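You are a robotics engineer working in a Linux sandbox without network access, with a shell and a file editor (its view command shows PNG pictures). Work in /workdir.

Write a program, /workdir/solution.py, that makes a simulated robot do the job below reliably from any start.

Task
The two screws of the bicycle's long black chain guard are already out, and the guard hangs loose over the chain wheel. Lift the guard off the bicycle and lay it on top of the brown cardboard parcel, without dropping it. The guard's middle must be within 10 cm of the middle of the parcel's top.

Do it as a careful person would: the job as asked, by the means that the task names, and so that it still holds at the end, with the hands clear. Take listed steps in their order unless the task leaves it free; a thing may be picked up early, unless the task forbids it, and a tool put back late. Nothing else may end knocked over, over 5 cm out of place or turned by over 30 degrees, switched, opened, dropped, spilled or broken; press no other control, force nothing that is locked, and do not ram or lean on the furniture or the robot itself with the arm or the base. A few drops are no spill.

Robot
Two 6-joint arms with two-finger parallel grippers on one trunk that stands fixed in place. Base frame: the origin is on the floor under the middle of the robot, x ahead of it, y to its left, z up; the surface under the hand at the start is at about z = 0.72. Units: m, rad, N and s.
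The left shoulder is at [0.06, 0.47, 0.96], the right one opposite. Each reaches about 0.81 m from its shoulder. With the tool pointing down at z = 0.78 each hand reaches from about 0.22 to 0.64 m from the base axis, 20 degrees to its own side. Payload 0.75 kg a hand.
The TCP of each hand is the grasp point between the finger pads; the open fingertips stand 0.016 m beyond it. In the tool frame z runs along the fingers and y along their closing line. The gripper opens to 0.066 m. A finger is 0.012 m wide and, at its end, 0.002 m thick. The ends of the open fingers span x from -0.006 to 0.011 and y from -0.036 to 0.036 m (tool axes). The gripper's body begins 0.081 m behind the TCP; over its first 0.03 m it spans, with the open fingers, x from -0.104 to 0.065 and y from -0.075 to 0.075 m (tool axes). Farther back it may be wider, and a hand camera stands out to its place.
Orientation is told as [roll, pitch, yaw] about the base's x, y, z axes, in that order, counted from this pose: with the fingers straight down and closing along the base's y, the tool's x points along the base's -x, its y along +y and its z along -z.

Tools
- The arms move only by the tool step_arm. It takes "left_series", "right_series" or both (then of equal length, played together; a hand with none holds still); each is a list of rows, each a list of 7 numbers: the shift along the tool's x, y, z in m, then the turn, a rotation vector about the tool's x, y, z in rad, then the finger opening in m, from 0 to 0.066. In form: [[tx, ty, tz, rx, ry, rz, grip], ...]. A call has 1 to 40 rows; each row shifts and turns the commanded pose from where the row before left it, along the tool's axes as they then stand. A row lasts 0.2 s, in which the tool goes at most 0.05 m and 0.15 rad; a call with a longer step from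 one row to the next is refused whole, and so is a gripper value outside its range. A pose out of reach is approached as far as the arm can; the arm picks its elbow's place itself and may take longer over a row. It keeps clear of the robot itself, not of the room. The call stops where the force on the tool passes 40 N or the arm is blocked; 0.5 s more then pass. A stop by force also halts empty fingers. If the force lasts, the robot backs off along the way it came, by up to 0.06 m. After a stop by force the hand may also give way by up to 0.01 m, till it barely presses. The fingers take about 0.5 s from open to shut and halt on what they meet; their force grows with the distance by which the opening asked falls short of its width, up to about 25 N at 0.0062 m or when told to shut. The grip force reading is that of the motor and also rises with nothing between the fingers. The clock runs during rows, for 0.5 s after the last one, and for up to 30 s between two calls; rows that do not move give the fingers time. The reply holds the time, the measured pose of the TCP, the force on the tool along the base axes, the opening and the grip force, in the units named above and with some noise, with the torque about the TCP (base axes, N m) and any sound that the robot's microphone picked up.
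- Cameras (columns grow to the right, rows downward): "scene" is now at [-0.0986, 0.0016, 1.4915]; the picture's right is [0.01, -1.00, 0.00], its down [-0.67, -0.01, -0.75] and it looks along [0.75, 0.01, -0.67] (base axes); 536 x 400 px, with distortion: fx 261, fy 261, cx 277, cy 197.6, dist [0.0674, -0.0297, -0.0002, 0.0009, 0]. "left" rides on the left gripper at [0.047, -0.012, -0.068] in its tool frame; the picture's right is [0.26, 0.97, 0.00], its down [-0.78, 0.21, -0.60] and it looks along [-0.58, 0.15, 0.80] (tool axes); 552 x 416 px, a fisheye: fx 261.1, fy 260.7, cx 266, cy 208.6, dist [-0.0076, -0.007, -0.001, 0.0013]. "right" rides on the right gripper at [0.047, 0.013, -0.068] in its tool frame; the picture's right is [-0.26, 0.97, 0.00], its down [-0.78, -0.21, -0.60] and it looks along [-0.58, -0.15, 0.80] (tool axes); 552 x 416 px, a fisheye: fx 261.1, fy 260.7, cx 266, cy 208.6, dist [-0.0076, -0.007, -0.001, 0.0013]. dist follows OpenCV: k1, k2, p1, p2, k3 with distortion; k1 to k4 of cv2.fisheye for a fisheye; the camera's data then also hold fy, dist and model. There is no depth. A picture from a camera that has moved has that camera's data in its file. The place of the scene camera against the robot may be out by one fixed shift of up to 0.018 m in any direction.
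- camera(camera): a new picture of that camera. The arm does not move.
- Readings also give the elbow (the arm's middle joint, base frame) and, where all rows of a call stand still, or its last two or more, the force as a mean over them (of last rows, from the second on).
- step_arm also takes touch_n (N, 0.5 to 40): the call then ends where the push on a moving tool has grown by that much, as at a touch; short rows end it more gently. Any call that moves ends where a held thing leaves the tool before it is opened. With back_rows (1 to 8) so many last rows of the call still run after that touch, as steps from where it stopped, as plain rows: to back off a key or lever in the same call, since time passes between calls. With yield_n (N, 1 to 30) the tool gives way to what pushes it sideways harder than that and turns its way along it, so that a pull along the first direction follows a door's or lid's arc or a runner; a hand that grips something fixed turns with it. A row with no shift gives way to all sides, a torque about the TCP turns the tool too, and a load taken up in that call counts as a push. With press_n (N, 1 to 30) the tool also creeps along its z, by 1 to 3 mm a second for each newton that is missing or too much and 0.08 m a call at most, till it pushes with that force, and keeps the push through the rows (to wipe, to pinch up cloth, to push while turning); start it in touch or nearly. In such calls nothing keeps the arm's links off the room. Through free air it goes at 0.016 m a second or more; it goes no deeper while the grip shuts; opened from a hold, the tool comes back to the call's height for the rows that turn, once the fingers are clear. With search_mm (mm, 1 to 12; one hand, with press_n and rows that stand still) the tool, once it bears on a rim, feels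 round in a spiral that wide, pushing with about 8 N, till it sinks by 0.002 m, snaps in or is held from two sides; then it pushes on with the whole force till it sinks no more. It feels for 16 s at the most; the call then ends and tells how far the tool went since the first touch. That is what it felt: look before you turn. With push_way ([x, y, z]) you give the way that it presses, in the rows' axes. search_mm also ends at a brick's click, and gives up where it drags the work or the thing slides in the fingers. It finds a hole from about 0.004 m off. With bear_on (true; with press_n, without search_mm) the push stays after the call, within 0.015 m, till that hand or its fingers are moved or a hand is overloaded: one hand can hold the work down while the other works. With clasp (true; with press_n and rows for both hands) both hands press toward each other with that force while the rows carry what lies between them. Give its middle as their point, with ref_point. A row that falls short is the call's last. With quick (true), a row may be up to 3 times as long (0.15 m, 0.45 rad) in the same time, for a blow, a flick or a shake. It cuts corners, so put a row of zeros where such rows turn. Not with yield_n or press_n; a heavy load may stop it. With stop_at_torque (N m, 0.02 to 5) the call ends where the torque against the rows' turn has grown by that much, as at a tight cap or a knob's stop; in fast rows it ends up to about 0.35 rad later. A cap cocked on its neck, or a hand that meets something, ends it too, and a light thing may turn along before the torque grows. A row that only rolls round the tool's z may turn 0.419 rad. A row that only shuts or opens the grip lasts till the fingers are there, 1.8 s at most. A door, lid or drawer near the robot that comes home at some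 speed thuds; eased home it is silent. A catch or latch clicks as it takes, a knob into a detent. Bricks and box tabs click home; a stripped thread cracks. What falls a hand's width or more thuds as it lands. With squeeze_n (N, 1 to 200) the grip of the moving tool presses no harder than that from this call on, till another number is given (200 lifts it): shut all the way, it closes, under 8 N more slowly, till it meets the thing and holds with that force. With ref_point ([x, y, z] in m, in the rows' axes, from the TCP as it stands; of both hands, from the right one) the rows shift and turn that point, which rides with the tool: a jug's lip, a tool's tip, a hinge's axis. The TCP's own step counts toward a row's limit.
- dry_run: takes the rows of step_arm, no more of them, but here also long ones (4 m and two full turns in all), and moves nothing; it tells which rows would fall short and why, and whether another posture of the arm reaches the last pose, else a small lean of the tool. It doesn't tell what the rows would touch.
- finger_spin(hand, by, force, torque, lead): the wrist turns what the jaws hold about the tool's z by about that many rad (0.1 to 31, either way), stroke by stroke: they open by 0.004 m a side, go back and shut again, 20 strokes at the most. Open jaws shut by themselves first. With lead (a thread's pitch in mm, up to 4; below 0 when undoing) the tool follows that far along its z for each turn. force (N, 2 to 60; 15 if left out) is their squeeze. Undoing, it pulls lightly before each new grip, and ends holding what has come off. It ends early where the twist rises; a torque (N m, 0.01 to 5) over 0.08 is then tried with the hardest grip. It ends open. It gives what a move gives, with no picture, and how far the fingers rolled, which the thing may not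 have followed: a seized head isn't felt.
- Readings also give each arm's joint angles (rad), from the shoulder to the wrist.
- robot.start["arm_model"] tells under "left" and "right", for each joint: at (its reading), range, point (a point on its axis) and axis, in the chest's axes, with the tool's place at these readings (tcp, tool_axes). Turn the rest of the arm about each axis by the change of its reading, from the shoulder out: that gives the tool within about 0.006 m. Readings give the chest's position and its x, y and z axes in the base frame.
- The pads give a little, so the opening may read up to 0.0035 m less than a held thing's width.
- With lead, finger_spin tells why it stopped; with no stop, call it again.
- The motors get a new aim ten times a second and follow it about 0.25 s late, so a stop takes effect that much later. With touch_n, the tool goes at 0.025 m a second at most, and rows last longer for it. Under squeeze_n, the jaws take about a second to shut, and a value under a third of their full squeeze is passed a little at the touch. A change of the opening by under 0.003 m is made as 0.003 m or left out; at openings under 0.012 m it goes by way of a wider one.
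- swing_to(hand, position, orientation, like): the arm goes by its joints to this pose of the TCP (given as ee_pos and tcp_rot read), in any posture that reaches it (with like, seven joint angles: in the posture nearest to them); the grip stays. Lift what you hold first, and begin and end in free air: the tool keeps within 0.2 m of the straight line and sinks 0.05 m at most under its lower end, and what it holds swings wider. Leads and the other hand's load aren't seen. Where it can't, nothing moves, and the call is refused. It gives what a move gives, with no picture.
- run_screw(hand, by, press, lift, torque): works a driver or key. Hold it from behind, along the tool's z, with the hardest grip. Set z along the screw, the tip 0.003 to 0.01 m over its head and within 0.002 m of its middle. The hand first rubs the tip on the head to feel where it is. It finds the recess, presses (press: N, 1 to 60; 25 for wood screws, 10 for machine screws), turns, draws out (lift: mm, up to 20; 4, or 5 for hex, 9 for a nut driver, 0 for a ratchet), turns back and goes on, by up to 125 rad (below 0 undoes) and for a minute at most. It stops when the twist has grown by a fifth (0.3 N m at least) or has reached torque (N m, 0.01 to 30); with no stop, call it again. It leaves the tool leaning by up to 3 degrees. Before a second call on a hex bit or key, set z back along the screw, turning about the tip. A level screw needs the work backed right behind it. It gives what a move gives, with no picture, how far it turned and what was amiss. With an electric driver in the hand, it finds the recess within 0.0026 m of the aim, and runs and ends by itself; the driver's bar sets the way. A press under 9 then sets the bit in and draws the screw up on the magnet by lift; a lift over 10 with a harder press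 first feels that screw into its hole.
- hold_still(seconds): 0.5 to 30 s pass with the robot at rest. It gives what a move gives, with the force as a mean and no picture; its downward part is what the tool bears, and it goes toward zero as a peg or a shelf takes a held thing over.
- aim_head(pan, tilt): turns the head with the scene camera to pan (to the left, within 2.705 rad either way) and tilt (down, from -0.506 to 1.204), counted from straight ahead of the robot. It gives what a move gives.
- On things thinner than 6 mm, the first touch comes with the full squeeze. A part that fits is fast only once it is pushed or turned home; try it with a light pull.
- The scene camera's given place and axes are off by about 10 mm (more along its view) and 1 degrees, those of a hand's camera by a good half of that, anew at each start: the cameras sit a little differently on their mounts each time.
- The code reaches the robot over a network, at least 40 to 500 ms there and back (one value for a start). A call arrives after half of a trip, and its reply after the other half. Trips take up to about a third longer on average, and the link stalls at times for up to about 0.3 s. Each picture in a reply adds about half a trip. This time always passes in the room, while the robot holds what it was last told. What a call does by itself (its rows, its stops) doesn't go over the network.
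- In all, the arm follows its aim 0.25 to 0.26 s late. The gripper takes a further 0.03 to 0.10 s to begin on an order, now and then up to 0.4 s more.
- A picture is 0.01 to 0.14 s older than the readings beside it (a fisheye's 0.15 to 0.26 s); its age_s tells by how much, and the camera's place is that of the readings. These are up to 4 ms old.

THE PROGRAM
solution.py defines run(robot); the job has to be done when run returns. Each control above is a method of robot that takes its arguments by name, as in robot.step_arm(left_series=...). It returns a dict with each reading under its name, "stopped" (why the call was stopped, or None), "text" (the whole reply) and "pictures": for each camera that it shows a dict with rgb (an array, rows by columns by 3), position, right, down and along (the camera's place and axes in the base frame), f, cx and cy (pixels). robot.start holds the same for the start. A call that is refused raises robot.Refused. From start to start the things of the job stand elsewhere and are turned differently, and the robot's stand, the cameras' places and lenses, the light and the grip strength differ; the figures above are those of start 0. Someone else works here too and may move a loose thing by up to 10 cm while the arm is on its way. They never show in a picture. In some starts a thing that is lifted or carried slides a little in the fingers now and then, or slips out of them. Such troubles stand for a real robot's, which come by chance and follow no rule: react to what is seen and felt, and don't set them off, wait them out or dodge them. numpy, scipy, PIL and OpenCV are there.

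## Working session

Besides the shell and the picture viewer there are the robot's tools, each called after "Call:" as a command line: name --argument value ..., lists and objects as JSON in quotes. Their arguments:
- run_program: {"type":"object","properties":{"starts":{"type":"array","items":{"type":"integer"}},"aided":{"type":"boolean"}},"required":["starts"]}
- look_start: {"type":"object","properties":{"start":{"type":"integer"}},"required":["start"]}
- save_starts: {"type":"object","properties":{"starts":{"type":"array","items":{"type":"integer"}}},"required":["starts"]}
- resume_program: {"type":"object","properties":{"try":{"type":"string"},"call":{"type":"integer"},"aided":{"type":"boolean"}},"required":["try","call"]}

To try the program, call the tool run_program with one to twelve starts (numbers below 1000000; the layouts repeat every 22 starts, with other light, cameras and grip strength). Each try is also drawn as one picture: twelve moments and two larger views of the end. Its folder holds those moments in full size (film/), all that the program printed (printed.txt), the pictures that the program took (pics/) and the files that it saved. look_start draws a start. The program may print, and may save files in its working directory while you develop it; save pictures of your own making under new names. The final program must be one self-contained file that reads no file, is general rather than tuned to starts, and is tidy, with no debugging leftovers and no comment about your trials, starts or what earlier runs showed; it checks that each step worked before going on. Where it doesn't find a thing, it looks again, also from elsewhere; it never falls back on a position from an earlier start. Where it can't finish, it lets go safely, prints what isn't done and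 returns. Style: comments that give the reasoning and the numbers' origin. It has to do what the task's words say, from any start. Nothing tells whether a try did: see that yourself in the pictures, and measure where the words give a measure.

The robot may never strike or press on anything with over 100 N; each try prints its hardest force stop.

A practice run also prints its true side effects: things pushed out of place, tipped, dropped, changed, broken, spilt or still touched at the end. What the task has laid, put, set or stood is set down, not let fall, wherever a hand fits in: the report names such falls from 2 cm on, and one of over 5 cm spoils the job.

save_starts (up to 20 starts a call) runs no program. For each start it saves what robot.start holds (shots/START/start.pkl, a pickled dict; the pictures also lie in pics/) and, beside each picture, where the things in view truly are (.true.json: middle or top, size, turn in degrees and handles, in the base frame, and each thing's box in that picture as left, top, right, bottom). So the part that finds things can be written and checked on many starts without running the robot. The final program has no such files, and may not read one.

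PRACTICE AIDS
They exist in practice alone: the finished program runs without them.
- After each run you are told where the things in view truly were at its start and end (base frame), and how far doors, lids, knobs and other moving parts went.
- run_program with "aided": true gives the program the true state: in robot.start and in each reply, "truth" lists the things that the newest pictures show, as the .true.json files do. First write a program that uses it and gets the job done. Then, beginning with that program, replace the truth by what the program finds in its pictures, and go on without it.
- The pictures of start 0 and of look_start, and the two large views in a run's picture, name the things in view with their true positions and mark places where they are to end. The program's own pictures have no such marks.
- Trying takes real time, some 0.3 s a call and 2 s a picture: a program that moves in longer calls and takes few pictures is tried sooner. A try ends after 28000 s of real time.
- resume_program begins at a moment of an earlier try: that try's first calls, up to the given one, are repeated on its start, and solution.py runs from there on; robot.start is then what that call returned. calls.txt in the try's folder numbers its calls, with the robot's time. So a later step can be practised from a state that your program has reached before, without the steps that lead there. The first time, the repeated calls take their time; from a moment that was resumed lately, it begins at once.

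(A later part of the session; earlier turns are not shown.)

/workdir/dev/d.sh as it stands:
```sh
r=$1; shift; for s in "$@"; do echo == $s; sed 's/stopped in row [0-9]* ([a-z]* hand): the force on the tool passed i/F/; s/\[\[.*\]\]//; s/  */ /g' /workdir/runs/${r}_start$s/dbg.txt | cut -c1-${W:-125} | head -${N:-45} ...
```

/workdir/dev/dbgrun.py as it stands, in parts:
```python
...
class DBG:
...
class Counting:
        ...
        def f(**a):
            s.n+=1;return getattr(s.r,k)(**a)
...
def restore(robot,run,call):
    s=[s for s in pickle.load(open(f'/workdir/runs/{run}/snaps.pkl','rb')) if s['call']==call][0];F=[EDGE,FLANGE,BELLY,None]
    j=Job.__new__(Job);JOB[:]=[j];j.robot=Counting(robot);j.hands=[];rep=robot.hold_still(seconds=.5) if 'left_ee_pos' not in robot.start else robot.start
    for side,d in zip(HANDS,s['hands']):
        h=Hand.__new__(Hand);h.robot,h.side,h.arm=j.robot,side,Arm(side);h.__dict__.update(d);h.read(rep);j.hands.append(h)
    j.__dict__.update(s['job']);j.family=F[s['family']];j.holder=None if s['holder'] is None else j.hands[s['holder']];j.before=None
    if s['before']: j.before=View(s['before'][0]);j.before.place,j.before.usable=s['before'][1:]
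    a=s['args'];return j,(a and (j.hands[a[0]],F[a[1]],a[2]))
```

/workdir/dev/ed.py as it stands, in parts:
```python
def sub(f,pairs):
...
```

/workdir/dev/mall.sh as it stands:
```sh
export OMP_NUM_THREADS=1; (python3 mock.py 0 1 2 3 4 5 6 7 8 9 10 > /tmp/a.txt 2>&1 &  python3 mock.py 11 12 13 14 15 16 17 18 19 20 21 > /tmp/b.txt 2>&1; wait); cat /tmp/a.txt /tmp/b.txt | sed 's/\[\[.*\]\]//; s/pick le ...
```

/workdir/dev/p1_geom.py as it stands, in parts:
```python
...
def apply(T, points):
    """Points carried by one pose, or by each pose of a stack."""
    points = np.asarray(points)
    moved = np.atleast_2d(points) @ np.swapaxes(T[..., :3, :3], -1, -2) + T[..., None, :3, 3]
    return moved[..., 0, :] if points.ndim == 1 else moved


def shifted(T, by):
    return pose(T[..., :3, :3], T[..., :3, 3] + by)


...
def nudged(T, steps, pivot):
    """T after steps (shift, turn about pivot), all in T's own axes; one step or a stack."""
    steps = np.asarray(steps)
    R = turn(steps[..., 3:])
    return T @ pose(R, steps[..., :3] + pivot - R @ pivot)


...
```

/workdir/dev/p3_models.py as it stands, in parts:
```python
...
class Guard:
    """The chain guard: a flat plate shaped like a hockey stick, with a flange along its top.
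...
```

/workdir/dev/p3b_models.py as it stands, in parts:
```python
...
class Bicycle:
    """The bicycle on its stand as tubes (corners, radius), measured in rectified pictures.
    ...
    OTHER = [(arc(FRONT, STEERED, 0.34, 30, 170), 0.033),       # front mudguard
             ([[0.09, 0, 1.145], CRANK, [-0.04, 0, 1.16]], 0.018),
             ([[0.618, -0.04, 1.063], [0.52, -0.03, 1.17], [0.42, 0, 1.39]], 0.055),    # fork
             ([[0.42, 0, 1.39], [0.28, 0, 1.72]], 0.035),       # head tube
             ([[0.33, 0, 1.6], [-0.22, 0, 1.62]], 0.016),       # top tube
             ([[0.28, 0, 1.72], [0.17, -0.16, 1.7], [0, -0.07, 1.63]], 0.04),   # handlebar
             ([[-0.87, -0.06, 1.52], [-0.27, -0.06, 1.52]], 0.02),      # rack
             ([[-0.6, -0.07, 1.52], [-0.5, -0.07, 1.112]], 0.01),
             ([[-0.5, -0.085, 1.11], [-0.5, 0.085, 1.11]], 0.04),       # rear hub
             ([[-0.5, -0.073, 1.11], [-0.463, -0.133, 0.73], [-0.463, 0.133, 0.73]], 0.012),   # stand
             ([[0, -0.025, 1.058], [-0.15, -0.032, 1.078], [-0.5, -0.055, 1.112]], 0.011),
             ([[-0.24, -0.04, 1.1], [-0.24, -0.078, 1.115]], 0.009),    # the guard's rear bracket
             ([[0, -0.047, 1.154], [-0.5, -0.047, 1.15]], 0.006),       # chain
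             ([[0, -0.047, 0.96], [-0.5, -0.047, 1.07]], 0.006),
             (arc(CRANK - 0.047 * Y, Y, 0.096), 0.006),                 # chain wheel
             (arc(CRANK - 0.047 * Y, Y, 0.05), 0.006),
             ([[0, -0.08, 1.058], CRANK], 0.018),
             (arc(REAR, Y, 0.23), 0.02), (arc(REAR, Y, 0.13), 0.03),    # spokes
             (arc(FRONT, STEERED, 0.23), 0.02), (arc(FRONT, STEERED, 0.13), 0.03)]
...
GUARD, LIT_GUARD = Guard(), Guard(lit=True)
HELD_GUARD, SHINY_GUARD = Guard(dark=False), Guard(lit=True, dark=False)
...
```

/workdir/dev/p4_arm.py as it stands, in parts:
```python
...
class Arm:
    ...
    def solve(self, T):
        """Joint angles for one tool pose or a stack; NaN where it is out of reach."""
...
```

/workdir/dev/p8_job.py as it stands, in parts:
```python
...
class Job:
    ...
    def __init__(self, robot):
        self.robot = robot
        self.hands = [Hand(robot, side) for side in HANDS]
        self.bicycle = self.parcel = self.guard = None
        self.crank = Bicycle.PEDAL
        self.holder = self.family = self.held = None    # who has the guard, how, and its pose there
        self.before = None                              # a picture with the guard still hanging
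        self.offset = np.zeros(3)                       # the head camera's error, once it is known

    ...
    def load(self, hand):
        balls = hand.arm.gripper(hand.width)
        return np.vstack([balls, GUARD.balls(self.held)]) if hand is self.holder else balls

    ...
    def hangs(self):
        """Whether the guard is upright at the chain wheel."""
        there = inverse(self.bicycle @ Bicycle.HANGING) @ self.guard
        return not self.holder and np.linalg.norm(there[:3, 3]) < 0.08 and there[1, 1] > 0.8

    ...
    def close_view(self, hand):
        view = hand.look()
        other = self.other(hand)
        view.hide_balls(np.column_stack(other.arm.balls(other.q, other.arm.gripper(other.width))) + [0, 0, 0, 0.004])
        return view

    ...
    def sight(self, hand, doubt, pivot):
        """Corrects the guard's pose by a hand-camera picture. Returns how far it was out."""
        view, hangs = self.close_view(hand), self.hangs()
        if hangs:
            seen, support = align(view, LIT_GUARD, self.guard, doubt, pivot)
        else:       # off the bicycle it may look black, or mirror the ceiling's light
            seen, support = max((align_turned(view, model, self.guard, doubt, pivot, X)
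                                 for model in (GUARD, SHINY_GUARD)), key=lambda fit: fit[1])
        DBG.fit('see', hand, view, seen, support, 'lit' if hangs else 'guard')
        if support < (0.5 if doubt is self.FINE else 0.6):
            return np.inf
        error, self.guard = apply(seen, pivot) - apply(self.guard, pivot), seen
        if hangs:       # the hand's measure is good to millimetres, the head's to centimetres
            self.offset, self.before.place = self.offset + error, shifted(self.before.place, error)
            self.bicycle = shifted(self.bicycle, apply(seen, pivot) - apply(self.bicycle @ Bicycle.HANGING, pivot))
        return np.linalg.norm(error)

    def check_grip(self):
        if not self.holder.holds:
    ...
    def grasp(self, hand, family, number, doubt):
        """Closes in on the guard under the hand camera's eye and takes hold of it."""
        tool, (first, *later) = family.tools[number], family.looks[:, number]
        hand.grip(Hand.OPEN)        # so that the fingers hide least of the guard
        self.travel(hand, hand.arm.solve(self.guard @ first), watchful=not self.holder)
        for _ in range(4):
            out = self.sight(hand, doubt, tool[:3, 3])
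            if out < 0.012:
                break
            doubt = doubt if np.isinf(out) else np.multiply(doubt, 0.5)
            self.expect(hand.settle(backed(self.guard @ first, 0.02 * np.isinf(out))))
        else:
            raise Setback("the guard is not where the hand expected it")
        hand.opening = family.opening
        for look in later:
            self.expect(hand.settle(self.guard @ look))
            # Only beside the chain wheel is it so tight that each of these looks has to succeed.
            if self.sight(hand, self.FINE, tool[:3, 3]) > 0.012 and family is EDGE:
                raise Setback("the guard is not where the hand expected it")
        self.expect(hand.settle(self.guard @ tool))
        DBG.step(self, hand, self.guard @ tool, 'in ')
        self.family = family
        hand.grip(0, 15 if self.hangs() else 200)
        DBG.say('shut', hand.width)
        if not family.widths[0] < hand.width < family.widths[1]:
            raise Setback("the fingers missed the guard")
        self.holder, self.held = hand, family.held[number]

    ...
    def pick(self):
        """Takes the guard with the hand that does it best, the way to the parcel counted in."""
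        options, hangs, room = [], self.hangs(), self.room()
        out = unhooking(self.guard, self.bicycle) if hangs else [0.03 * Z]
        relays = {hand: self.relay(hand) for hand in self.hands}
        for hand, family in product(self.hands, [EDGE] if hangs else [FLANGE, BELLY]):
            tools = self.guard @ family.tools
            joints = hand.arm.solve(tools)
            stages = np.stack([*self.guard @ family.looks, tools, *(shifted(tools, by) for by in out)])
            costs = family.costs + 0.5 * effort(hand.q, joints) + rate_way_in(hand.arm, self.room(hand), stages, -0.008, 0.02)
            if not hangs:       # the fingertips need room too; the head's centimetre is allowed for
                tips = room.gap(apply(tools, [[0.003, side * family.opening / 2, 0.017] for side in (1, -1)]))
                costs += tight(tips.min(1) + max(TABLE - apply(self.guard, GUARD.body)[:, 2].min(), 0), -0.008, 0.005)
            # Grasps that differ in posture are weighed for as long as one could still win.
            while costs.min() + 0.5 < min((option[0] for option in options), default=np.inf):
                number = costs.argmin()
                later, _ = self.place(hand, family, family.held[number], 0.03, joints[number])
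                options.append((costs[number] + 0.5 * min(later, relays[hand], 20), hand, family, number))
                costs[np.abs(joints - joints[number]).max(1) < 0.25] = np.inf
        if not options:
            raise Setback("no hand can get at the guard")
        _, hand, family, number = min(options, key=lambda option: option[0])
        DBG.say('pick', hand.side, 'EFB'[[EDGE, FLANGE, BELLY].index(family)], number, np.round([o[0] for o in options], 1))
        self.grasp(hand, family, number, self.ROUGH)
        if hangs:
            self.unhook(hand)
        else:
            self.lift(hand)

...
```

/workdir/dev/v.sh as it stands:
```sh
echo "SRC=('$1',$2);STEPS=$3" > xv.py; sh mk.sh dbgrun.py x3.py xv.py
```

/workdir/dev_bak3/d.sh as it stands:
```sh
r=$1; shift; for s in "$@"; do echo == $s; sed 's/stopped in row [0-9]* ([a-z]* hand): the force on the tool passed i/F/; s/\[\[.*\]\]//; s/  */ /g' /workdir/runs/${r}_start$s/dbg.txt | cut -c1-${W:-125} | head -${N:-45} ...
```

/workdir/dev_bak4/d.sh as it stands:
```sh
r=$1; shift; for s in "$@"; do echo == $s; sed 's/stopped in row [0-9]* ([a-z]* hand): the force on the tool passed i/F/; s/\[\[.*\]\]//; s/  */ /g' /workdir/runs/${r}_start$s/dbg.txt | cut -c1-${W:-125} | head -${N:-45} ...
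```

```bash
cd /workdir/dev; cat p1_geom.py | sed -n 1,83p; cat ed.py; cat mock.py
```

```text
from itertools import product

import cv2
import numpy as np
from numpy.linalg import inv as inverse
from scipy.ndimage import map_coordinates
from scipy.optimize import minimize
from scipy.spatial import cKDTree
from scipy.spatial.transform import Rotation

X, Y, Z = np.eye(3)
HANDS = ("left", "right")
DOWN = np.diag([-1.0, 1, -1])                # tool axes at a read orientation of zero
TABLE = 0.72                                # height of the counter (robot's description)


# ---------------------------------------------------------------- poses (4 x 4 matrices)

def unit(v):
    v = np.asarray(v, float)
    return v / (np.linalg.norm(v, axis=-1, keepdims=True) + 1e-12)


def pose(rotation=np.eye(3), position=(0, 0, 0)):
    """One pose, or a stack of them where either part is a stack."""
    T = np.zeros(np.broadcast_shapes(np.shape(rotation)[:-2], np.shape(position)[:-1]) + (4, 4))
    T[..., :3, :3], T[..., :3, 3], T[..., 3, 3] = rotation, position, 1
    return T


def turn(vector):
    vector = np.asarray(vector, float)
    return Rotation.from_rotvec(vector.reshape(-1, 3)).as_matrix().reshape(vector.shape + (3,))


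def turn_of(rotation):
    return Rotation.from_matrix(rotation).as_rotvec()


def about(axis, angles):
    return turn(np.multiply.outer(angles, axis))


def apply(T, points):
    """Points carried by one pose, or by each pose of a stack."""
    points = np.asarray(points)
    moved = np.atleast_2d(points) @ np.swapaxes(T[..., :3, :3], -1, -2) + T[..., None, :3, 3]
    return moved[..., 0, :] if points.ndim == 1 else moved


def shifted(T, by):
    return pose(T[..., :3, :3], T[..., :3, 3] + by)


def backed(tool, by):
    """The tool drawn back along its fingers."""
    return shifted(tool, -by * tool[..., :3, 2])


def axes(z, y):
    """The rotation with this z axis whose y axis is nearest to y."""
    z = unit(z)
    x = unit(np.cross(y, z))
    return np.column_stack([x, np.cross(z, x), z])


def nudged(T, steps, pivot):
    """T after steps (shift, turn about pivot), all in T's own axes; one step or a stack."""
    steps = np.asarray(steps)
    R = turn(steps[..., 3:])
    return T @ pose(R, steps[..., :3] + pivot - R @ pivot)


def along(corners, step):
    """Evenly spaced points on a polyline, and the direction at each."""
    corners = np.asarray(corners, float)
    legs = np.diff(corners, axis=0)
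    run = np.r_[0, np.cumsum(np.linalg.norm(legs, axis=1))]
    count = max(1, round(run[-1] / step))
    at = (np.arange(count) + 0.5) * run[-1] / count
    points = np.column_stack([np.interp(at, run, c) for c in corners.T])
    return points, unit(legs[np.searchsorted(run, at) - 1])

def sub(f,pairs):
    s=open(f).read()
    for a,b in pairs:
        if isinstance(a,tuple):
            i=s.index(a[0]);j=s.index(a[1],i) if a[1] else len(s);s=s[:i]+b+s[j:]
        else:
            assert a in s,(f,a);s=s.replace(a,b)
    open(f,'w').write(s)
import sys,time,os
from bk import *
ns=load('p1_geom.py','p2_view.py','p3_models.py','p3b_models.py','p4_arm.py','p5_find.py','p6_hand.py','p7_plan.py','p8_job.py');globals().update(ns)
class D:
    ROUNDS=1
    say=staticmethod(lambda *a:print(*a,end=' | '));variant=staticmethod(lambda V:V[0])
    fit=step=survey=staticmethod(lambda *a:None)
    @staticmethod
    def way(arm,room,load,path,band,spare,margin):
        f=lambda p:'/'.join(f'{1000*x:.0f}' for x in np.percentile(room.clearance(arm,p,load),[0,15]))+f' L{np.linalg.norm(np.diff(p,axis=0)*Arm.LEVERS,axis=1).sum():.0f}'
        if os.environ.get('W') or margin<.03 or spare<-.005: print(f'(m{1000*margin:.0f} {f(path)} > {f(band)} sp{1000*spare:.0f})',end=' ')
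    @staticmethod
    def place(job,T,c):
        g=inverse(job.parcel)@T@job.held;print(f'place c{c:.1f} off{1000*np.linalg.norm(g[:2,3]):.0f} roll{np.degrees(np.arccos(np.clip(g[2,2],-1,1))):.0f}',end=' | ')
ns['DBG']=D
class Robot:
    def __init__(s,n):
        s.start=pickle.load(open(f'../shots/{n}/start.pkl','rb'));s.r=dict(s.start);s.r['stopped']=None;s.r['text']='';s.rows=0;s.trace=[]
        s.q={h:np.delete(s.start[h+'_joint angles'],2) for h in HANDS}
        for h in HANDS: s.put(h,s.q[h])
    def put(s,h,q):
        s.q[h]=q;T=Arm(h).links(q)[0];s.r[h+'_ee_pos']=T[:3,3];s.r[h+'_tcp_rot']=Rotation.from_matrix(T[:3,:3]@DOWN).as_euler('xyz');s.r[h+'_joint angles']=np.insert(q,2,0);s.trace.append((h,q))
    def step_arm(s,**k):
        for h in HANDS:
            for r in k.get(h+'_series',[]):
                a=Arm(h);a.LOW=a.LOW-.15;a.HIGH=a.HIGH+.15
                q=a.solve(a.links(s.q[h])[0]@pose(turn(r[3:6]),r[:3]));s.rows+=1
                if np.isnan(q).any(): print('NAN',end=' ');break
                s.put(h,q);s.r[h+'_grip_width']=r[6] or s.width
        return s.r
    def swing_to(s,hand,like,**k): s.put(hand,np.delete(like,2));print('swing',end=' ');return s.r
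    def hold_still(s,**k): return s.r
    def aim_head(s,**k): return s.r
    def camera(s,**k): return s.start
def go(n,move=(0,0)):
    rb=Robot(n);ns['Hand'].PLAY=np.zeros(6);job=ns['Job'](rb);t=time.time();print(n,end=': ');job.survey();job.parcel=shifted(job.parcel,[*move,0])
    class V:
        hide_balls=lambda *a:None
    def hold(): job.guard=job.holder.tool@job.held;return V()
    job.close_view=lambda h:None;job.sight=lambda *a:0;job.bicycle_moved=lambda v:False;job.check_hold=hold;job.overview=lambda *a:None
    g0=job.grasp
    def grasp(hand,family,*a): rb.width=.03 if family is ns["EDGE"] else np.mean(family.widths);g0(hand,family,*a)
    job.grasp=grasp;al,fp=ns['align'],ns['find_parcel'];ns['align']=lambda v,m,T,*a,**k:(T,0);ns['find_parcel']=lambda v:None
    try:
        job.pick();job.lay()
        for h in job.hands: job.withdraw(h)
    except ns['Setback'] as e: print('SETBACK',e,end=' ')
    ns['align'],ns['find_parcel']=al,fp;print('rows',rb.rows,f'{time.time()-t:.0f}s');return job,rb
if __name__=='__main__':
    for n in map(int,sys.argv[1:]): go(n)
```

```bash
cd /workdir/dev; cp -r /workdir/dev /workdir/dev_bak5; python3 - <<'E'
from ed import sub
sub('p1_geom.py',[("from itertools import product\n","from functools import partial\nfrom itertools import product\n")])
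sub('p8_job.py',[(("        view, hangs = self.close_view(hand), self.hangs()\n","        DBG.fit('see'"),
'''        view, hangs, start, fit = self.close_view(hand), self.hangs(), self.guard, align
        if not hangs and doubt is not self.FINE:
            if self.holder or start[2, 2] > -0.96:
                fit = partial(align_turned, axis=X)
            else:       # from above a roll looks like a change of height, but face down it lies level
                start = nudged(start, np.r_[0, 0, 0, start[2, 1], 0, 0], Guard.WEIGHT)
        # Off the bicycle it may look black, or mirror the ceiling's light.
        models = [LIT_GUARD] if hangs else [GUARD, SHINY_GUARD]
        seen, support = max((fit(view, model, start, doubt, pivot) for model in models), key=lambda f: f[1])
'''),
(("        if hangs:       # the hand's measure","        return np.linalg.norm(error)"),
'''        if hangs:       # the hand's measure is good to millimetres, the head's to centimetres
            self.offset, self.before.place = self.offset + error, shifted(self.before.place, error)
            self.bicycle = shifted(self.bicycle, apply(seen, pivot) - apply(self.bicycle @ Bicycle.HANGING, pivot))
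        elif self.family is None:
            self.offset, self.bicycle = self.offset + error, shifted(self.bicycle, error)
'''),
("doubt if np.isinf(out) else np.multiply(doubt, 0.5)","doubt if np.isinf(out) else doubt * np.repeat([0.5, 1], 3)"),
("        self.offset = np.zeros(3)  ","        self.tried = []                                 # the hand and posture of each earlier pick\n        self.offset = np.zeros(3)  "),
("            if not hangs:       # the fingertips","            costs += sum(np.abs(joints - q).max(1) < 0.3 for earlier, q in self.tried if earlier is hand)\n            if not hangs:       # the fingertips"),
("        self.grasp(hand, family, number, self.ROUGH)","        self.tried.append((hand, hand.arm.solve(self.guard @ family.tools[number])))\n        self.grasp(hand, family, number, self.ROUGH)"),
])
sub('p3b_models.py',[("             ([[-0.5, -0.085, 1.11], [-0.5, 0.085, 1.11]], 0.04),       # rear hub\n","             ([[-0.5, -0.085, 1.11], [-0.5, 0.085, 1.11]], 0.04),       # rear hub\n             ([[-0.51, -0.08, 1.1], [-0.54, -0.08, 1.09]], 0.018),      # the stand's catch\n")])
sub('dbgrun.py',[("j.before=None\n","j.before=None;j.tried=[]\n")])
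E
sh mk.sh dbgrun.py; sh mall.sh
```

```text
0: L E 41 [1.6 1.7 1.7 1.9 2.1 2.3] | shut 0.03 | cost 2.3 | c2.3 off0 roll148 | c1.9 off0 roll148 | gap 0.032 | rows 207 12s
1: L E 45 [2.8 3.3 3.9] | shut 0.03 | cost inf | meet 2.4 3  | shut 0.0106 | cost 1.8 | c1.8 off40 roll130 | c1.5 off40 roll130 | gap 0.027 | rows 317 17s
2: L E 41 [1.9 2.3 2.1 2.2 2.1 2.4 2.4] | shut 0.03 | cost 3.1 | c3.1 off20 roll141 | c2.8 off20 roll141 | gap 0.028 | rows 212 13s
3: L E 75 [4.8 4.9 5.4 5.5] | shut 0.03 | cost 4.8 | meet 2.5 3  | shut 0.0106 | cost 1.7 | c1.7 off20 roll130 | c1.4 off20 roll130 | gap 0.027 | rows 329 16s
4: L E 44 [3.1 3.2 3.8 4.  3.8 4.1] | shut 0.03 | cost 5.6 | meet 2.2 4  | shut 0.0106 | cost 2.2 | c2.2 off40 roll130 | c2.0 off45 roll130 | gap 0.026 | rows 319 19s
5: SETBACK no hand can get at the guard rows 0 2s
6: L E 43 [1.8 1.9 1.9 2.1 2.2 2.2] | shut 0.03 | cost 2.6 | c2.6 off0 roll141 | c2.5 off0 roll141 | gap 0.028 | rows 211 12s
7: L E 25 [6.3 6.9 8.1] | (m12 -3/20 L24 > -3/13 L22 sp2) shut 0.03 | cost inf | meet 2.8 6  | shut 0.0106 | cost 5.2 | c5.2 off28 roll140 | c4.8 off28 roll140 | gap 0.019 | rows 450 31s
8: R F 76 [11.2  3.2  3.6  4.   3.5  3.3] | shut 0.0046 | cost 3.5 | c3.5 off28 roll180 | c2.9 off28 roll180 | gap 0.017 | rows 186 18s
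9: L E 74 [3.7 3.8 4.2 4.2 5. ] | shut 0.03 | cost 4.4 | meet 2.3 3  | shut 0.0106 | cost 1.7 | c1.7 off28 roll130 | c1.5 off28 roll130 | gap 0.027 | rows 335 16s
10: L E 44 [1.8 1.8 1.8 1.9 2.  2.5 2.4] | shut 0.03 | cost 2.7 | c2.7 off20 roll141 | c2.6 off20 roll141 | gap 0.028 | rows 216 11s
11: L E 42 [2.4 2.6 2.7 2.9 3.7 3.7] | shut 0.03 | cost 4.4 | meet 1.9 5  | shut 0.0106 | cost 1.6 | c1.6 off40 roll130 | c1.3 off40 roll130 | gap 0.026 | rows 327 19s
12: L E 45 [3.2 3.4 4.  4.6 4.6] | shut 0.03 | cost 7.6 | meet 2.4 3  | shut 0.0106 | cost 3.0 | c3.0 off0 roll130 | c2.5 off0 roll130 | gap 0.027 | rows 318 18s
13: L E 47 [2.6 2.2 2.6 2.4 2.7] | shut 0.03 | cost 3.2 | c3.2 off0 roll141 | c3.3 off20 roll141 | gap 0.029 | rows 210 11s
14: L E 44 [3.2 3.6 4.2 4.4 5. ] | shut 0.03 | cost 5.3 | meet 2.3 3  | shut 0.0106 | cost 2.6 | c2.6 off0 roll130 | c2.1 off0 roll130 | gap 0.027 | rows 320 18s
15: L E 43 [2.8 2.9 2.6 2.6 3.3 2.6 2.7 3.8 3.8] | shut 0.03 | cost 3.6 | c3.6 off20 roll155 | c2.7 off20 roll155 | gap 0.036 | rows 217 13s
16: L E 41 [1.5 1.6 1.8 2.  2.2 2.  2.4] | shut 0.03 | cost 2.1 | c2.1 off0 roll148 | c1.5 off0 roll148 | gap 0.032 | rows 199 14s
17: L E 48 [3.1 3.2 3.3 3.5 4.1] | shut 0.03 | cost inf | meet 2.1 4  | shut 0.0106 | cost 1.9 | c1.9 off40 roll130 | c1.7 off40 roll130 | gap 0.026 | rows 325 17s
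18: L E 44 [2.3 2.5 2.9 3.1] | shut 0.03 | cost inf | meet 2.1 4  | shut 0.0106 | cost 1.4 | c1.4 off20 roll140 | c0.9 off20 roll140 | gap 0.018 | rows 355 17s
19: L E 45 [3.1 3.6 3.8 4. ] | shut 0.03 | cost inf | meet 2.1 3  | shut 0.0106 | cost 1.5 | c1.5 off20 roll140 | c1.0 off20 roll140 | gap 0.019 | rows 328 17s
20: L E 47 [3.3 3.3 3.3 3.8 4.2 4.7] | shut 0.03 | cost 4.6 | meet 2.3 3  | shut 0.0106 | cost 1.7 | c1.7 off28 roll130 | c1.4 off45 roll130 | gap 0.027 | rows 331 17s
21: L E 40 [1.5 1.5 1.6 1.8 1.7 2. ] | shut 0.03 | cost 2.0 | c2.0 off0 roll155 | c1.3 off0 roll155 | gap 0.036 | rows 206 12s
```

Call:
run_program --starts '[558,557,580,579]'

```text
start 558: the program ran to its end; ended at 89 s after 46 calls; force stops 0; side effects: none; picture: runs/082_start558/film.png
truly, at the start (base frame, m): chain guard middle [0.452, -0.411, 0.905], turned -146.0 degrees; parcel middle [0.578, -0.226, 0.795], turned -111.0 degrees; front guard bracket middle [0.395, -0.534, 1.087], turned to -0.0 degrees (shut 0.0, open 0.0); lower bell crank middle [0.441, -0.531, 1.101], turned to -0.0 degrees (shut -1.0, open 5.0); long brake rod middle [0.357, -0.616, 1.269], slid to -0.0 (shut -0.001, open 0.005); pedal crank middle [0.493, -0.494, 1.058], turned to -54.6 degrees (shut 0.0, open 360.0); right pedal middle [0.387, -0.407, 0.88], turned to 56.1 degrees (shut 0.0, open 360.0); rear brake stirrup middle [0.603, -0.399, 1.053], slid to -0.0 (shut 0.0, open 0.004); left pedal middle [0.617, -0.599, 1.236], turned to 0.4 degrees (shut 0.0, open 360.0); upper bell crank middle [0.259, -0.715, 1.423], turned to -0.0 degrees (shut -3.0, open 15.0); rear guard bracket middle [0.628, -0.289, 1.11], turned to -0.0 degrees (shut 0.0, open 0.0); front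 brake stirrup middle [0.171, -0.8, 1.406], slid to -0.0 (shut 0.0, open 0.004); bicycle middle [0.663, -0.343, 1.34], turned -135.0 degrees
truly, at the end (base frame, m): chain guard middle [0.581, -0.188, 0.885], turned -132.0 degrees; parcel middle [0.578, -0.226, 0.795], turned -111.0 degrees; front guard bracket middle [0.395, -0.534, 1.087], turned to -0.0 degrees (shut 0.0, open 0.0); long brake rod middle [0.357, -0.616, 1.269], slid to -0.0 (shut -0.001, open 0.005); pedal crank middle [0.493, -0.494, 1.058], turned to -54.9 degrees (shut 0.0, open 360.0); right pedal middle [0.387, -0.408, 0.881], turned to 60.7 degrees (shut 0.0, open 360.0); rear brake stirrup middle [0.603, -0.399, 1.053], slid to -0.0 (shut 0.0, open 0.004); left pedal middle [0.618, -0.599, 1.236], turned to 0.4 degrees (shut 0.0, open 360.0); rear guard bracket middle [0.628, -0.289, 1.11], turned to -0.0 degrees (shut 0.0, open 0.0); bicycle middle [0.663, -0.343, 1.34], turned -135.0 degrees
truly, parts that move: front guard bracket turns from 0 (shut) to 0 (open) degrees: -0 at the start, -0 to -0 on the way, -0 at the end; lower bell crank turns from -1 (shut) to 5 (open) degrees: -0 at the start, -0 to -0 on the way, -0 at the end; long brake rod slides from -1 (shut) to 5 (open) mm: -0 at the start, -0 to -0 on the way, -0 at the end; pedal crank turns from 0 (shut) to 360 (open) degrees: -54.6 at the start, -54.9 to -54.5 on the way, -54.9 at the end; right pedal turns from 0 (shut) to 360 (open) degrees: 56.1 at the start, 55.9 to 60.7 on the way, 60.7 at the end; rear brake stirrup slides from 0 (shut) to 4 (open) mm: -0 at the start, -0 to -0 on the way, -0 at the end; left pedal turns from 0 (shut) to 360 (open) degrees: 0.4 at the start, 0.4 to 0.4 on the way, 0.4 at the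 end; upper bell crank turns from -3 (shut) to 15 (open) degrees: -0 at the start, -0 to -0 on the way, -0 at the end
The guard lies on the parcel.

start 557: the program ran to its end; ended at 168 s after 74 calls; force stops 0; side effects: none; picture: runs/082_start557/film.png
truly, at the start (base frame, m): chain guard middle [0.624, 0.162, 1.022], turned -47.0 degrees; parcel middle [0.685, -0.166, 0.795], turned -137.0 degrees; bicycle stand middle [0.411, 0.453, 0.887], turned to -0.0 degrees (shut 0.0, open 72.0); brown rag middle [0.467, 0.345, 0.735], its own corners [[0.486, 0.395, 0.721], [0.418, 0.438, 0.72], [0.439, 0.34, 0.721], [0.545, 0.351, 0.722]], 25% lying open; short screw middle [0.585, 0.376, 0.724], turned -15.0 degrees; stand catch middle [0.317, 0.432, 1.092], turned to -0.0 degrees (shut 0.0, open 90.0); pliers handle middle [0.637, 0.335, 0.729], turned to -0.0 degrees (shut -13.0, open 22.0); combination pliers middle [0.651, 0.36, 0.728], turned -45.0 degrees; rear sprocket middle [0.366, 0.433, 1.112], turned to -2.3 degrees (shut 0.0, open 360.0); rear wheel middle [0.399, 0.466, 1.112], turned to 0.0 degrees (shut 0.0, open 360.0); right pedal middle [0.552, 0.102, 0.942], turned to 0.0 degrees (shut 0.0, open 360.0)
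truly, at the end (base frame, m): chain guard middle [0.657, -0.156, 0.885], turned 135.0 degrees; parcel middle [0.685, -0.166, 0.795], turned -137.0 degrees; stand catch middle [0.317, 0.432, 1.092], turned to -0.0 degrees (shut 0.0, open 90.0); rear sprocket middle [0.366, 0.433, 1.112], turned to -3.3 degrees (shut 0.0, open 360.0); rear wheel middle [0.399, 0.466, 1.112], turned to 0.0 degrees (shut 0.0, open 360.0); rear guard bracket middle [0.539, 0.238, 1.11], turned to -0.0 degrees (shut 0.0, open 0.0); bicycle stand middle [0.411, 0.453, 0.887], turned to -0.0 degrees (shut 0.0, open 72.0); rear brake stirrup middle [0.649, 0.213, 1.053], slid to -0.0 (shut 0.0, open 0.004); right pedal middle [0.552, 0.101, 0.941], turned to 0.0 degrees (shut 0.0, open 360.0)
truly, parts that move: bicycle stand turns from 0 (shut) to 72 (open) degrees: -0 at the start, -0 to -0 on the way, -0 at the end; stand catch turns from 0 (shut) to 90 (open) degrees: -0 at the start, -0 to -0 on the way, -0 at the end; pliers handle turns from -13 (shut) to 22 (open) degrees: -0 at the start, -0 to -0 on the way, -0 at the end; rear sprocket turns from 0 (shut) to 360 (open) degrees: -2.3 at the start, -3.3 to -2.3 on the way, -3.3 at the end; rear wheel turns from 0 (shut) to 360 (open) degrees: 0 at the start, 0 to 0 on the way, 0 at the end; right pedal turns from 0 (shut) to 360 (open) degrees: 0 at the start, 0 to 0 on the way, 0 at the end; rear guard bracket turns from 0 (shut) to 0 (open) degrees: 0 at the start, 0 to 0 on the way, -0 at the end; rear brake stirrup slides from 0 (shut) to 4 (open) mm: -0 at the start, -0 to -0 on the way, -0 at the end
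The guard lies on the parcel.

start 580: the program ran to its end; ended at 100 s after 52 calls; force stops 0; side effects: none; picture: runs/082_start580/film.png
truly, at the start (base frame, m): chain guard middle [0.452, -0.411, 0.905], turned -146.0 degrees; parcel middle [0.578, -0.226, 0.795], turned -111.0 degrees; front guard bracket middle [0.395, -0.534, 1.087], turned to -0.0 degrees (shut 0.0, open 0.0); long brake rod middle [0.357, -0.616, 1.269], slid to -0.0 (shut -0.001, open 0.005); pedal crank middle [0.493, -0.494, 1.058], turned to -54.6 degrees (shut 0.0, open 360.0); right pedal middle [0.387, -0.407, 0.88], turned to 56.1 degrees (shut 0.0, open 360.0); rear brake stirrup middle [0.603, -0.399, 1.053], slid to -0.0 (shut 0.0, open 0.004); left pedal middle [0.617, -0.599, 1.236], turned to 0.4 degrees (shut 0.0, open 360.0); upper bell crank middle [0.259, -0.715, 1.423], turned to -0.0 degrees (shut -3.0, open 15.0); rear guard bracket middle [0.628, -0.289, 1.11], turned to -0.0 degrees (shut 0.0, open 0.0); bicycle middle [0.663, -0.343, 1.34], turned -135.0 degrees
truly, at the end (base frame, m): chain guard middle [0.581, -0.186, 0.885], turned -170.0 degrees; parcel middle [0.578, -0.226, 0.795], turned -111.0 degrees; front guard bracket middle [0.396, -0.534, 1.087], turned to -0.0 degrees (shut 0.0, open 0.0); long brake rod middle [0.358, -0.616, 1.269], slid to -0.0 (shut -0.001, open 0.005); pedal crank middle [0.494, -0.494, 1.058], turned to -54.6 degrees (shut 0.0, open 360.0); right pedal middle [0.387, -0.407, 0.881], turned to 56.1 degrees (shut 0.0, open 360.0); rear brake stirrup middle [0.604, -0.399, 1.053], slid to -0.0 (shut 0.0, open 0.004); left pedal middle [0.618, -0.6, 1.235], turned to 0.4 degrees (shut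 0.0, open 360.0); bicycle middle [0.664, -0.343, 1.339], turned -135.0 degrees
truly, parts that move: front guard bracket turns from 0 (shut) to 0 (open) degrees: -0 at the start, -0 to -0 on the way, -0 at the end; long brake rod slides from -1 (shut) to 5 (open) mm: -0 at the start, -0 to -0 on the way, -0 at the end; pedal crank turns from 0 (shut) to 360 (open) degrees: -54.6 at the start, -54.6 to -54.6 on the way, -54.6 at the end; right pedal turns from 0 (shut) to 360 (open) degrees: 56.1 at the start, 56.1 to 56.1 on the way, 56.1 at the end; rear brake stirrup slides from 0 (shut) to 4 (open) mm: -0 at the start, -0 to -0 on the way, -0 at the end; left pedal turns from 0 (shut) to 360 (open) degrees: 0.4 at the start, 0.4 to 0.4 on the way, 0.4 at the end; upper bell crank turns from -3 (shut) to 15 (open) degrees: -0 at the start, -0 to -0 on the way, -0 at the end; rear guard bracket turns from 0 (shut) to 0 (open) degrees: -0 at the start, -0 to -0 on the way, -0 at the end
The guard lies on the parcel.

start 579: the program ran to its end; ended at 171 s after 76 calls; force stops 0; side effects: none; picture: runs/082_start579/film.png
truly, at the start (base frame, m): chain guard middle [0.624, 0.162, 1.022], turned -47.0 degrees; parcel middle [0.685, -0.166, 0.795], turned -137.0 degrees; bicycle stand middle [0.411, 0.453, 0.887], turned to -0.0 degrees (shut 0.0, open 72.0); brown rag middle [0.467, 0.345, 0.735], its own corners [[0.486, 0.395, 0.721], [0.418, 0.438, 0.72], [0.439, 0.34, 0.721], [0.545, 0.351, 0.722]], 25% lying open; short screw middle [0.585, 0.376, 0.724], turned -15.0 degrees; stand catch middle [0.317, 0.432, 1.092], turned to -0.0 degrees (shut 0.0, open 90.0); pliers handle middle [0.637, 0.335, 0.729], turned to -0.0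 degrees (shut -13.0, open 22.0); combination pliers middle [0.651, 0.36, 0.728], turned -45.0 degrees; rear sprocket middle [0.366, 0.433, 1.112], turned to -2.3 degrees (shut 0.0, open 360.0); rear wheel middle [0.399, 0.466, 1.112], turned to 0.0 degrees (shut 0.0, open 360.0); right pedal middle [0.552, 0.102, 0.942], turned to 0.0 degrees (shut 0.0, open 360.0)
truly, at the end (base frame, m): chain guard middle [0.661, -0.15, 0.885], turned 135.0 degrees; parcel middle [0.685, -0.166, 0.795], turned -137.0 degrees; stand catch middle [0.317, 0.432, 1.092], turned to -0.0 degrees (shut 0.0, open 90.0); rear sprocket middle [0.366, 0.432, 1.112], turned to -3.6 degrees (shut 0.0, open 360.0); rear wheel middle [0.399, 0.466, 1.112], turned to 0.0 degrees (shut 0.0, open 360.0); rear guard bracket middle [0.539, 0.238, 1.11], turned to -0.0 degrees (shut 0.0, open 0.0); bicycle stand middle [0.411, 0.453, 0.887], turned to -0.0 degrees (shut 0.0, open 72.0); rear brake stirrup middle [0.649, 0.213, 1.053], slid to -0.0 (shut 0.0, open 0.004); right pedal middle [0.553, 0.101, 0.941], turned to 0.0 degrees (shut 0.0, open 360.0)
truly, parts that move: bicycle stand turns from 0 (shut) to 72 (open) degrees: -0 at the start, -0 to -0 on the way, -0 at the end; stand catch turns from 0 (shut) to 90 (open) degrees: -0 at the start, -0 to -0 on the way, -0 at the end; pliers handle turns from -13 (shut) to 22 (open) degrees: -0 at the start, -0 to -0 on the way, -0 at the end; rear sprocket turns from 0 (shut) to 360 (open) degrees: -2.3 at the start, -3.6 to -2.3 on the way, -3.6 at the end; rear wheel turns from 0 (shut) to 360 (open) degrees: 0 at the start, 0 to 0 on the way, 0 at the end; right pedal turns from 0 (shut) to 360 (open) degrees: 0 at the start, 0 to 0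 on the way, 0 at the end; rear guard bracket turns from 0 (shut) to 0 (open) degrees: 0 at the start, 0 to 0 on the way, -0 at the end; rear brake stirrup slides from 0 (shut) to 4 (open) mm: -0 at the start, -0 to -0 on the way, -0 at the end
The guard lies on the parcel.
```

```bash
cd /workdir; python3 -c "
import json
d=json.load(open('shots/5/pics/000_scene.true.json'))
d=d if isinstance(d,list) else d.get('things',d)
for t in d: print({k:v for k,v in t.items() if k not in('box','shut_open','moves','handles')})" | cut -c1-200; ls shots/5/pics; cat dev/bk.py | head -30; cat dev/l5b.py | head -40
```

```text
{'name': 'chain guard', 'centre': [0.657, -0.129, 1.022], 'size': [0.498, 0.111, 0.031], 'yaw': -137.0, 'tilt': 106, 'foot_top_z': [0.865, 1.178]}
{'name': 'parcel', 'centre': [0.402, -0.173, 0.795], 'size': [0.3, 0.22, 0.15], 'yaw': -128.0, 'tilt': 0, 'foot_top_z': [0.72, 0.87]}
{'name': 'long brake rod', 'centre': [0.462, -0.371, 1.269], 'axis': [-0.51, -0.51, 0.69], 'now': -0.0}
{'name': 'front wheel', 'centre': [0.142, -0.667, 1.063], 'axis': [0.1, -0.96, 0.27], 'pivot': [0.142, -0.667, 1.062], 'now': -0.6}
{'name': 'left pedal', 'centre': [0.618, -0.459, 1.174], 'axis': [0.71, -0.71, 0.0], 'pivot': [0.512, -0.353, 1.174], 'now': 0.0}
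{'name': 'pedal crank', 'centre': [0.598, -0.249, 1.058], 'axis': [0.71, -0.71, 0.0], 'pivot': [0.607, -0.258, 1.058], 'now': -1.0}
{'name': 'handlebar', 'centre': [0.37, -0.516, 1.536], 'axis': [0.29, 0.29, 0.91], 'pivot': [0.199, -0.666, 1.044], 'now': -41.6}
000_left.json
000_left.png
000_left.true.json
000_right.json
000_right.png
000_right.true.json
000_scene.json
000_scene.png
000_scene.true.json
from data import *
import json,sys
def truth(s):
    T={t['name']:t for c in ('left','right','scene') for t in json.load(open(f'../shots/{s}/pics/000_{c}.true.json'))['things']}
    return T
def bikepose(s):
    t=truth(s)
    if s%22==8: y=np.array([.7071,-.7071,0]);x=np.cross(y,Z);return pose(np.c_[x,y,Z],np.array([.493,-.494,0])+.013*y)
    for n,o,sg in (('rear wheel',(-.5,0),1),('rear sprocket',(-.5,0),1),('pedal crank',(0,0),1),('right pedal',(-.135,0),1)):
        if n in t:
            y=unit(t[n]['axis']);x=np.cross(y,Z);return pose(np.c_[x,y,Z],np.array(t[n]['pivot'])*[1,1,0]-o[0]*x)
    print(s,t.keys())
def ring(c,axis,r,a0=0,a1=360,n=24):
    axis=unit(axis);u=unit(np.cross(axis,Z));v=np.cross(u,axis);a=np.radians(np.linspace(a0,a1,n+1))[:,None]
    return np.array(c)+r*(np.cos(a)*u+np.sin(a)*v)
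def scene(s): return View(pickle.load(open(f'../shots/{s}/start.pkl','rb'))['pictures']['scene'])
if __name__=='__main__':
    ims=[]
    for s in (19,8,7,5):
        v=scene(s);B=bikepose(s);im=draw(v,[],s=1.6,mask=False)
        for x in np.arange(-.9,1.01,.1):
            P=v.project(apply(B,np.c_[np.full(20,x),np.zeros(20),np.linspace(.8,1.7,20)]))*1.6
            cv2.polylines(im,[np.int32(P)],False,(0,200,0) if abs(round(x*10))%5 else (0,0,255),1,cv2.LINE_AA)
        for z in np.arange(.8,1.71,.1):
            P=v.project(apply(B,np.c_[np.linspace(-.9,1,20),np.zeros(20),np.full(20,z)]))*1.6
            cv2.polylines(im,[np.int32(P)],False,(0,200,0) if abs(round(z*10))%5 else (0,0,255),1,cv2.LINE_AA)
        ims.append(im)
    save(mont(ims,2))
from mock import *
from scipy.spatial import ConvexHull
from scipy.optimize import differential_evolution as de
np.set_printoptions(precision=1,suppress=True,linewidth=200)
B=bikepose(5);G=B@Bicycle.HANGING;print(G[:3,3]*1000);G=shifted(G,np.array(truth(5)['chain guard']['centre'])-G[:3,3]);B=G@inverse(Bicycle.HANGING)
arm=Arm('right')
bb=BICYCLE.balls(np.eye(4));bb=bb[np.linalg.norm(bb[:,:3]-[-.05,0,1.1],axis=1)<.35]
bb=bb[~((abs(bb[:,1]+.047)<1e-6)&(np.linalg.norm(bb[:,[0,2]]-[0,1.058],axis=1)<.099)&((bb[:,0]<-.005)&(bb[:,2]<1.15)))]
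disc=np.array([[r*np.cos(a),-.047,1.058+r*np.sin(a),.002] for r in np.arange(.03,.099,.006) for a in np.arange(1,4,.006/r)])
bb=np.vstack([bb,disc]);bb[:,:3]=apply(inverse(Bicycle.HANGING),bb[:,:3]);tree=cKDTree(bb[:,:3])
gp=np.array([[x,Guard.TOP,z] for x in np.arange(.0,.139,.003) for z in np.arange(Guard.RIM,Guard.FACE-.003,.002)]+[[*p,z] for p in along(Guard.BACK[3:],.003)[0] for z in np.arange(Guard.RIM,Guard.FACE-.003,.002)]+[[x,y,Guard.FACE] for x in np.arange(-.04,.17,.004) for y in np.arange(0,.052,.005)]+list(GUARD.sheet[:,0]))
gp=gp[gp[:,0]>-.05];rim=np.array([[x,Guard.TOP,Guard.RIM] for x in np.arange(-.04,.139,.001)])
def mk(p):
    L,tx,ty,x,d,o=p
    R=about(X,np.radians(tx))@about(Y,np.radians(ty))@axes([np.sin(np.radians(L)),-np.cos(np.radians(L)),0],(-Z if K==0 else Z))
    s=1 if K==0 else -1
    a=max(x-138,0)/111;A=pose(position=[.138,-.0555,0])@pose(about(Z,-a))@pose(position=[-.138,.0555,0])
    return A@pose(R,np.array([min(x,138),Guard.TOP*1000-d,Guard.RIM*1000-o])/1000)@pose(position=[-.003,-s*OP/2,-.017])
def ev(p,show=False):
    T=mk(p);cg=cb=cy=1
    for up in (0,.012,.025):
        I=inverse(shifted(T,up*unit([0,1,.5])));g=apply(I,gp);b=apply(I,bb[:,:3])
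        near=np.linalg.norm(b,axis=1)<.14
        for E in H:
            cg=min(cg,(g@E[:,:3].T+E[:,3]).max(1).min());cb=min(cb,((b[near]@E[:,:3].T+E[:,3]).max(1)-bb[near,3]).min())
    c=apply(T,Arm.BODY[:,:3]);f,i=tree.query(c);cy=(f-bb[i,3]-Arm.BODY[:,3]).min()
    cy=min(cy,(np.linalg.norm(c[:,None]-gp[::5],axis=2).min(1)-Arm.BODY[:,3]).min())
    tool=G@T;P=np.stack([tool,*[shifted(tool,b) for b in unhooking(G,B)[[1,3]]]]);W=np.linalg.norm(P[:,:3,3]-.2*P[:,:3,2]-arm.shoulder,axis=1).max()
    if show: print(K,OP,np.array(p),'guard %.1f bike %.1f body %.1f W %.0f'%(cg*1e3,cb*1e3,cy*1e3,W*1e3),np.round(arm.solve(tool),2).tolist())
    I=inverse(T);r=apply(I,GUARD.sheet[:300,0]);s=1 if K==0 else -1;r=r[(abs(r[:,0]-.003)<.006)&(r[:,2]<.017)];bad=max(0,(s*r[:,1]).max()-OP/2+.002) if len(r) else 0
    return 3000*bad-min(cg,cb,cy/2)*1e3+1000*max(W-WM,0)
for K in (int(sys.argv[1]),):
  for OP,WM,D,XM in ((.058,.592,12,70),(.058,.592,12,110),(.058,.585,15,140),(.058,.585,15,200),(.058,9,15,200)):
    H=[ConvexHull(h).equations for h in Fingers(OP).hulls()]
    r=de(ev,[(-75,20),(-10,45),(-30,35),(20,XM),(D,D+.1),(0,25)],popsize=10,maxiter=45,seed=0,polish=False);ev(r.x,True)
print(about(X,.3)@[0,-1,0],about(Y,.3)@[-1,0,0])
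```

Call:
look_start --start 5

```text
t: 0.0
left_ee_pos: [0.3001, 0.4699, 1.1582]
left_tcp_rot: [0.002, 0.007, 0.002]
left_contact_force: [-0.4, -0.2, 0.0]
left_ft_torque: [-0.02, -0.01, -0.01]
left_grip_width: 0.066
left_finger_force: 0.2
left_joint angles: [0.002, -0.337, 0.0, 1.585, -0.002, 1.901, 0.002]
left_elbow: [0.017, 0.4699, 1.263]
right_ee_pos: [0.3003, -0.4704, 1.1584]
right_tcp_rot: [-0.002, 0.005, 0.0]
right_contact_force: [-1.1, -0.6, -0.7]
right_ft_torque: [-0.04, -0.03, -0.02]
right_grip_width: 0.066
right_finger_force: 0.1
right_joint angles: [0.0, -0.337, 0.0, 1.585, -0.002, 1.901, -0.002]
right_elbow: [0.017, -0.4702, 1.2629]
chest position: [0.0001, -0.0001, 0.9601]
chest axes: [[1.0, 0.0, 0.0], [0.0, 1.0, 0.0], [0.0, 0.0, 1.0]]
head pan, tilt: [-0.007, 0.787]
pictures: runs/083_start5/pics/000_scene.png, runs/083_start5/pics/000_right.png, runs/083_start5/pics/000_left.png
```

View /workdir/runs/083_start5/pics/000_scene.png

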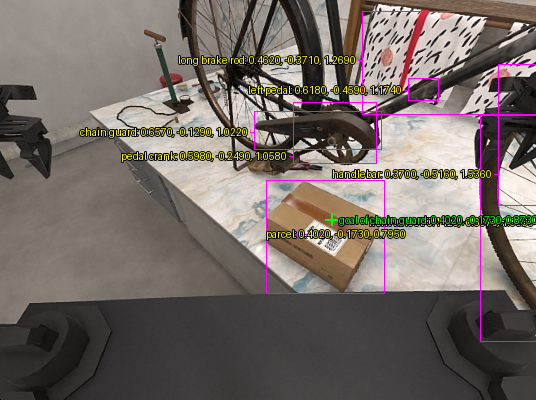

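```bash
cd /workdir; grep -l "pick left E" runs/07[235]*/dbg.txt runs/082*/dbg.txt | head -20; N=30 W=110 sh dev/d.sh 075 551
```

```text
runs/072_start484/dbg.txt
runs/072_start500/dbg.txt
runs/072_start503/dbg.txt
runs/072_start505/dbg.txt
runs/073_start528/dbg.txt
runs/073_start530/dbg.txt
runs/073_start543/dbg.txt
runs/073_start544/dbg.txt
runs/075_start551/dbg.txt
runs/075_start553/dbg.txt
runs/075_start554/dbg.txt
runs/075_start557/dbg.txt
runs/075_start562/dbg.txt
runs/075_start564/dbg.txt
runs/075_start570/dbg.txt
runs/082_start557/dbg.txt
runs/082_start579/dbg.txt
== 551
[0] survey [ 563 76 1016] [ 368 -295] s2.00 z-0.30 cr221
pick left E 44 [2.4 2.9 3.5]
[1] see 0.82 14,103,99
[2] see 0.78 33,94,25
[3] see 0.73 38,65,15
 in [-1 0 -1] [0 0 0] w58
#18 grip
shut 0.0411
 [-2 -3 -5] [1 1 0] w36
 [ 0 -2 2] [0 0 0] w31
 [ 3 2 -5] [0 0 0] w31
 [0 1 0] [0 0 0] w31
 [0 0 5] [0 0 0] w31
 [0 0 2] [0 0 0] w31
#27 lay
[4] hold 0.76 45,59,0 z16,-99,-1
[5] parcel 1.00 [ 0.371 -0.301 0.87 ] tilt0
cost inf
#31 hand_over
meet 2.1 5 
[6] hold 0.84 46,59,0 z16,-99,-1
[7] see 0.86 6,-96,108
[8] see 0.87 16,-49,37
 in [-1 -1 2] [0 0 0] w40
shut 0.0026
[9] hold 0.46 26,-1,16 z15,99,-5
cost 1.8
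place c1.8 at[-20 -20 46] roll130 yaw-48
[10] parcel 1.00 [ 0.371 -0.302 0.87 ] tilt0
[11] hold 0.95 25,-4,15 z16,99,-3
```

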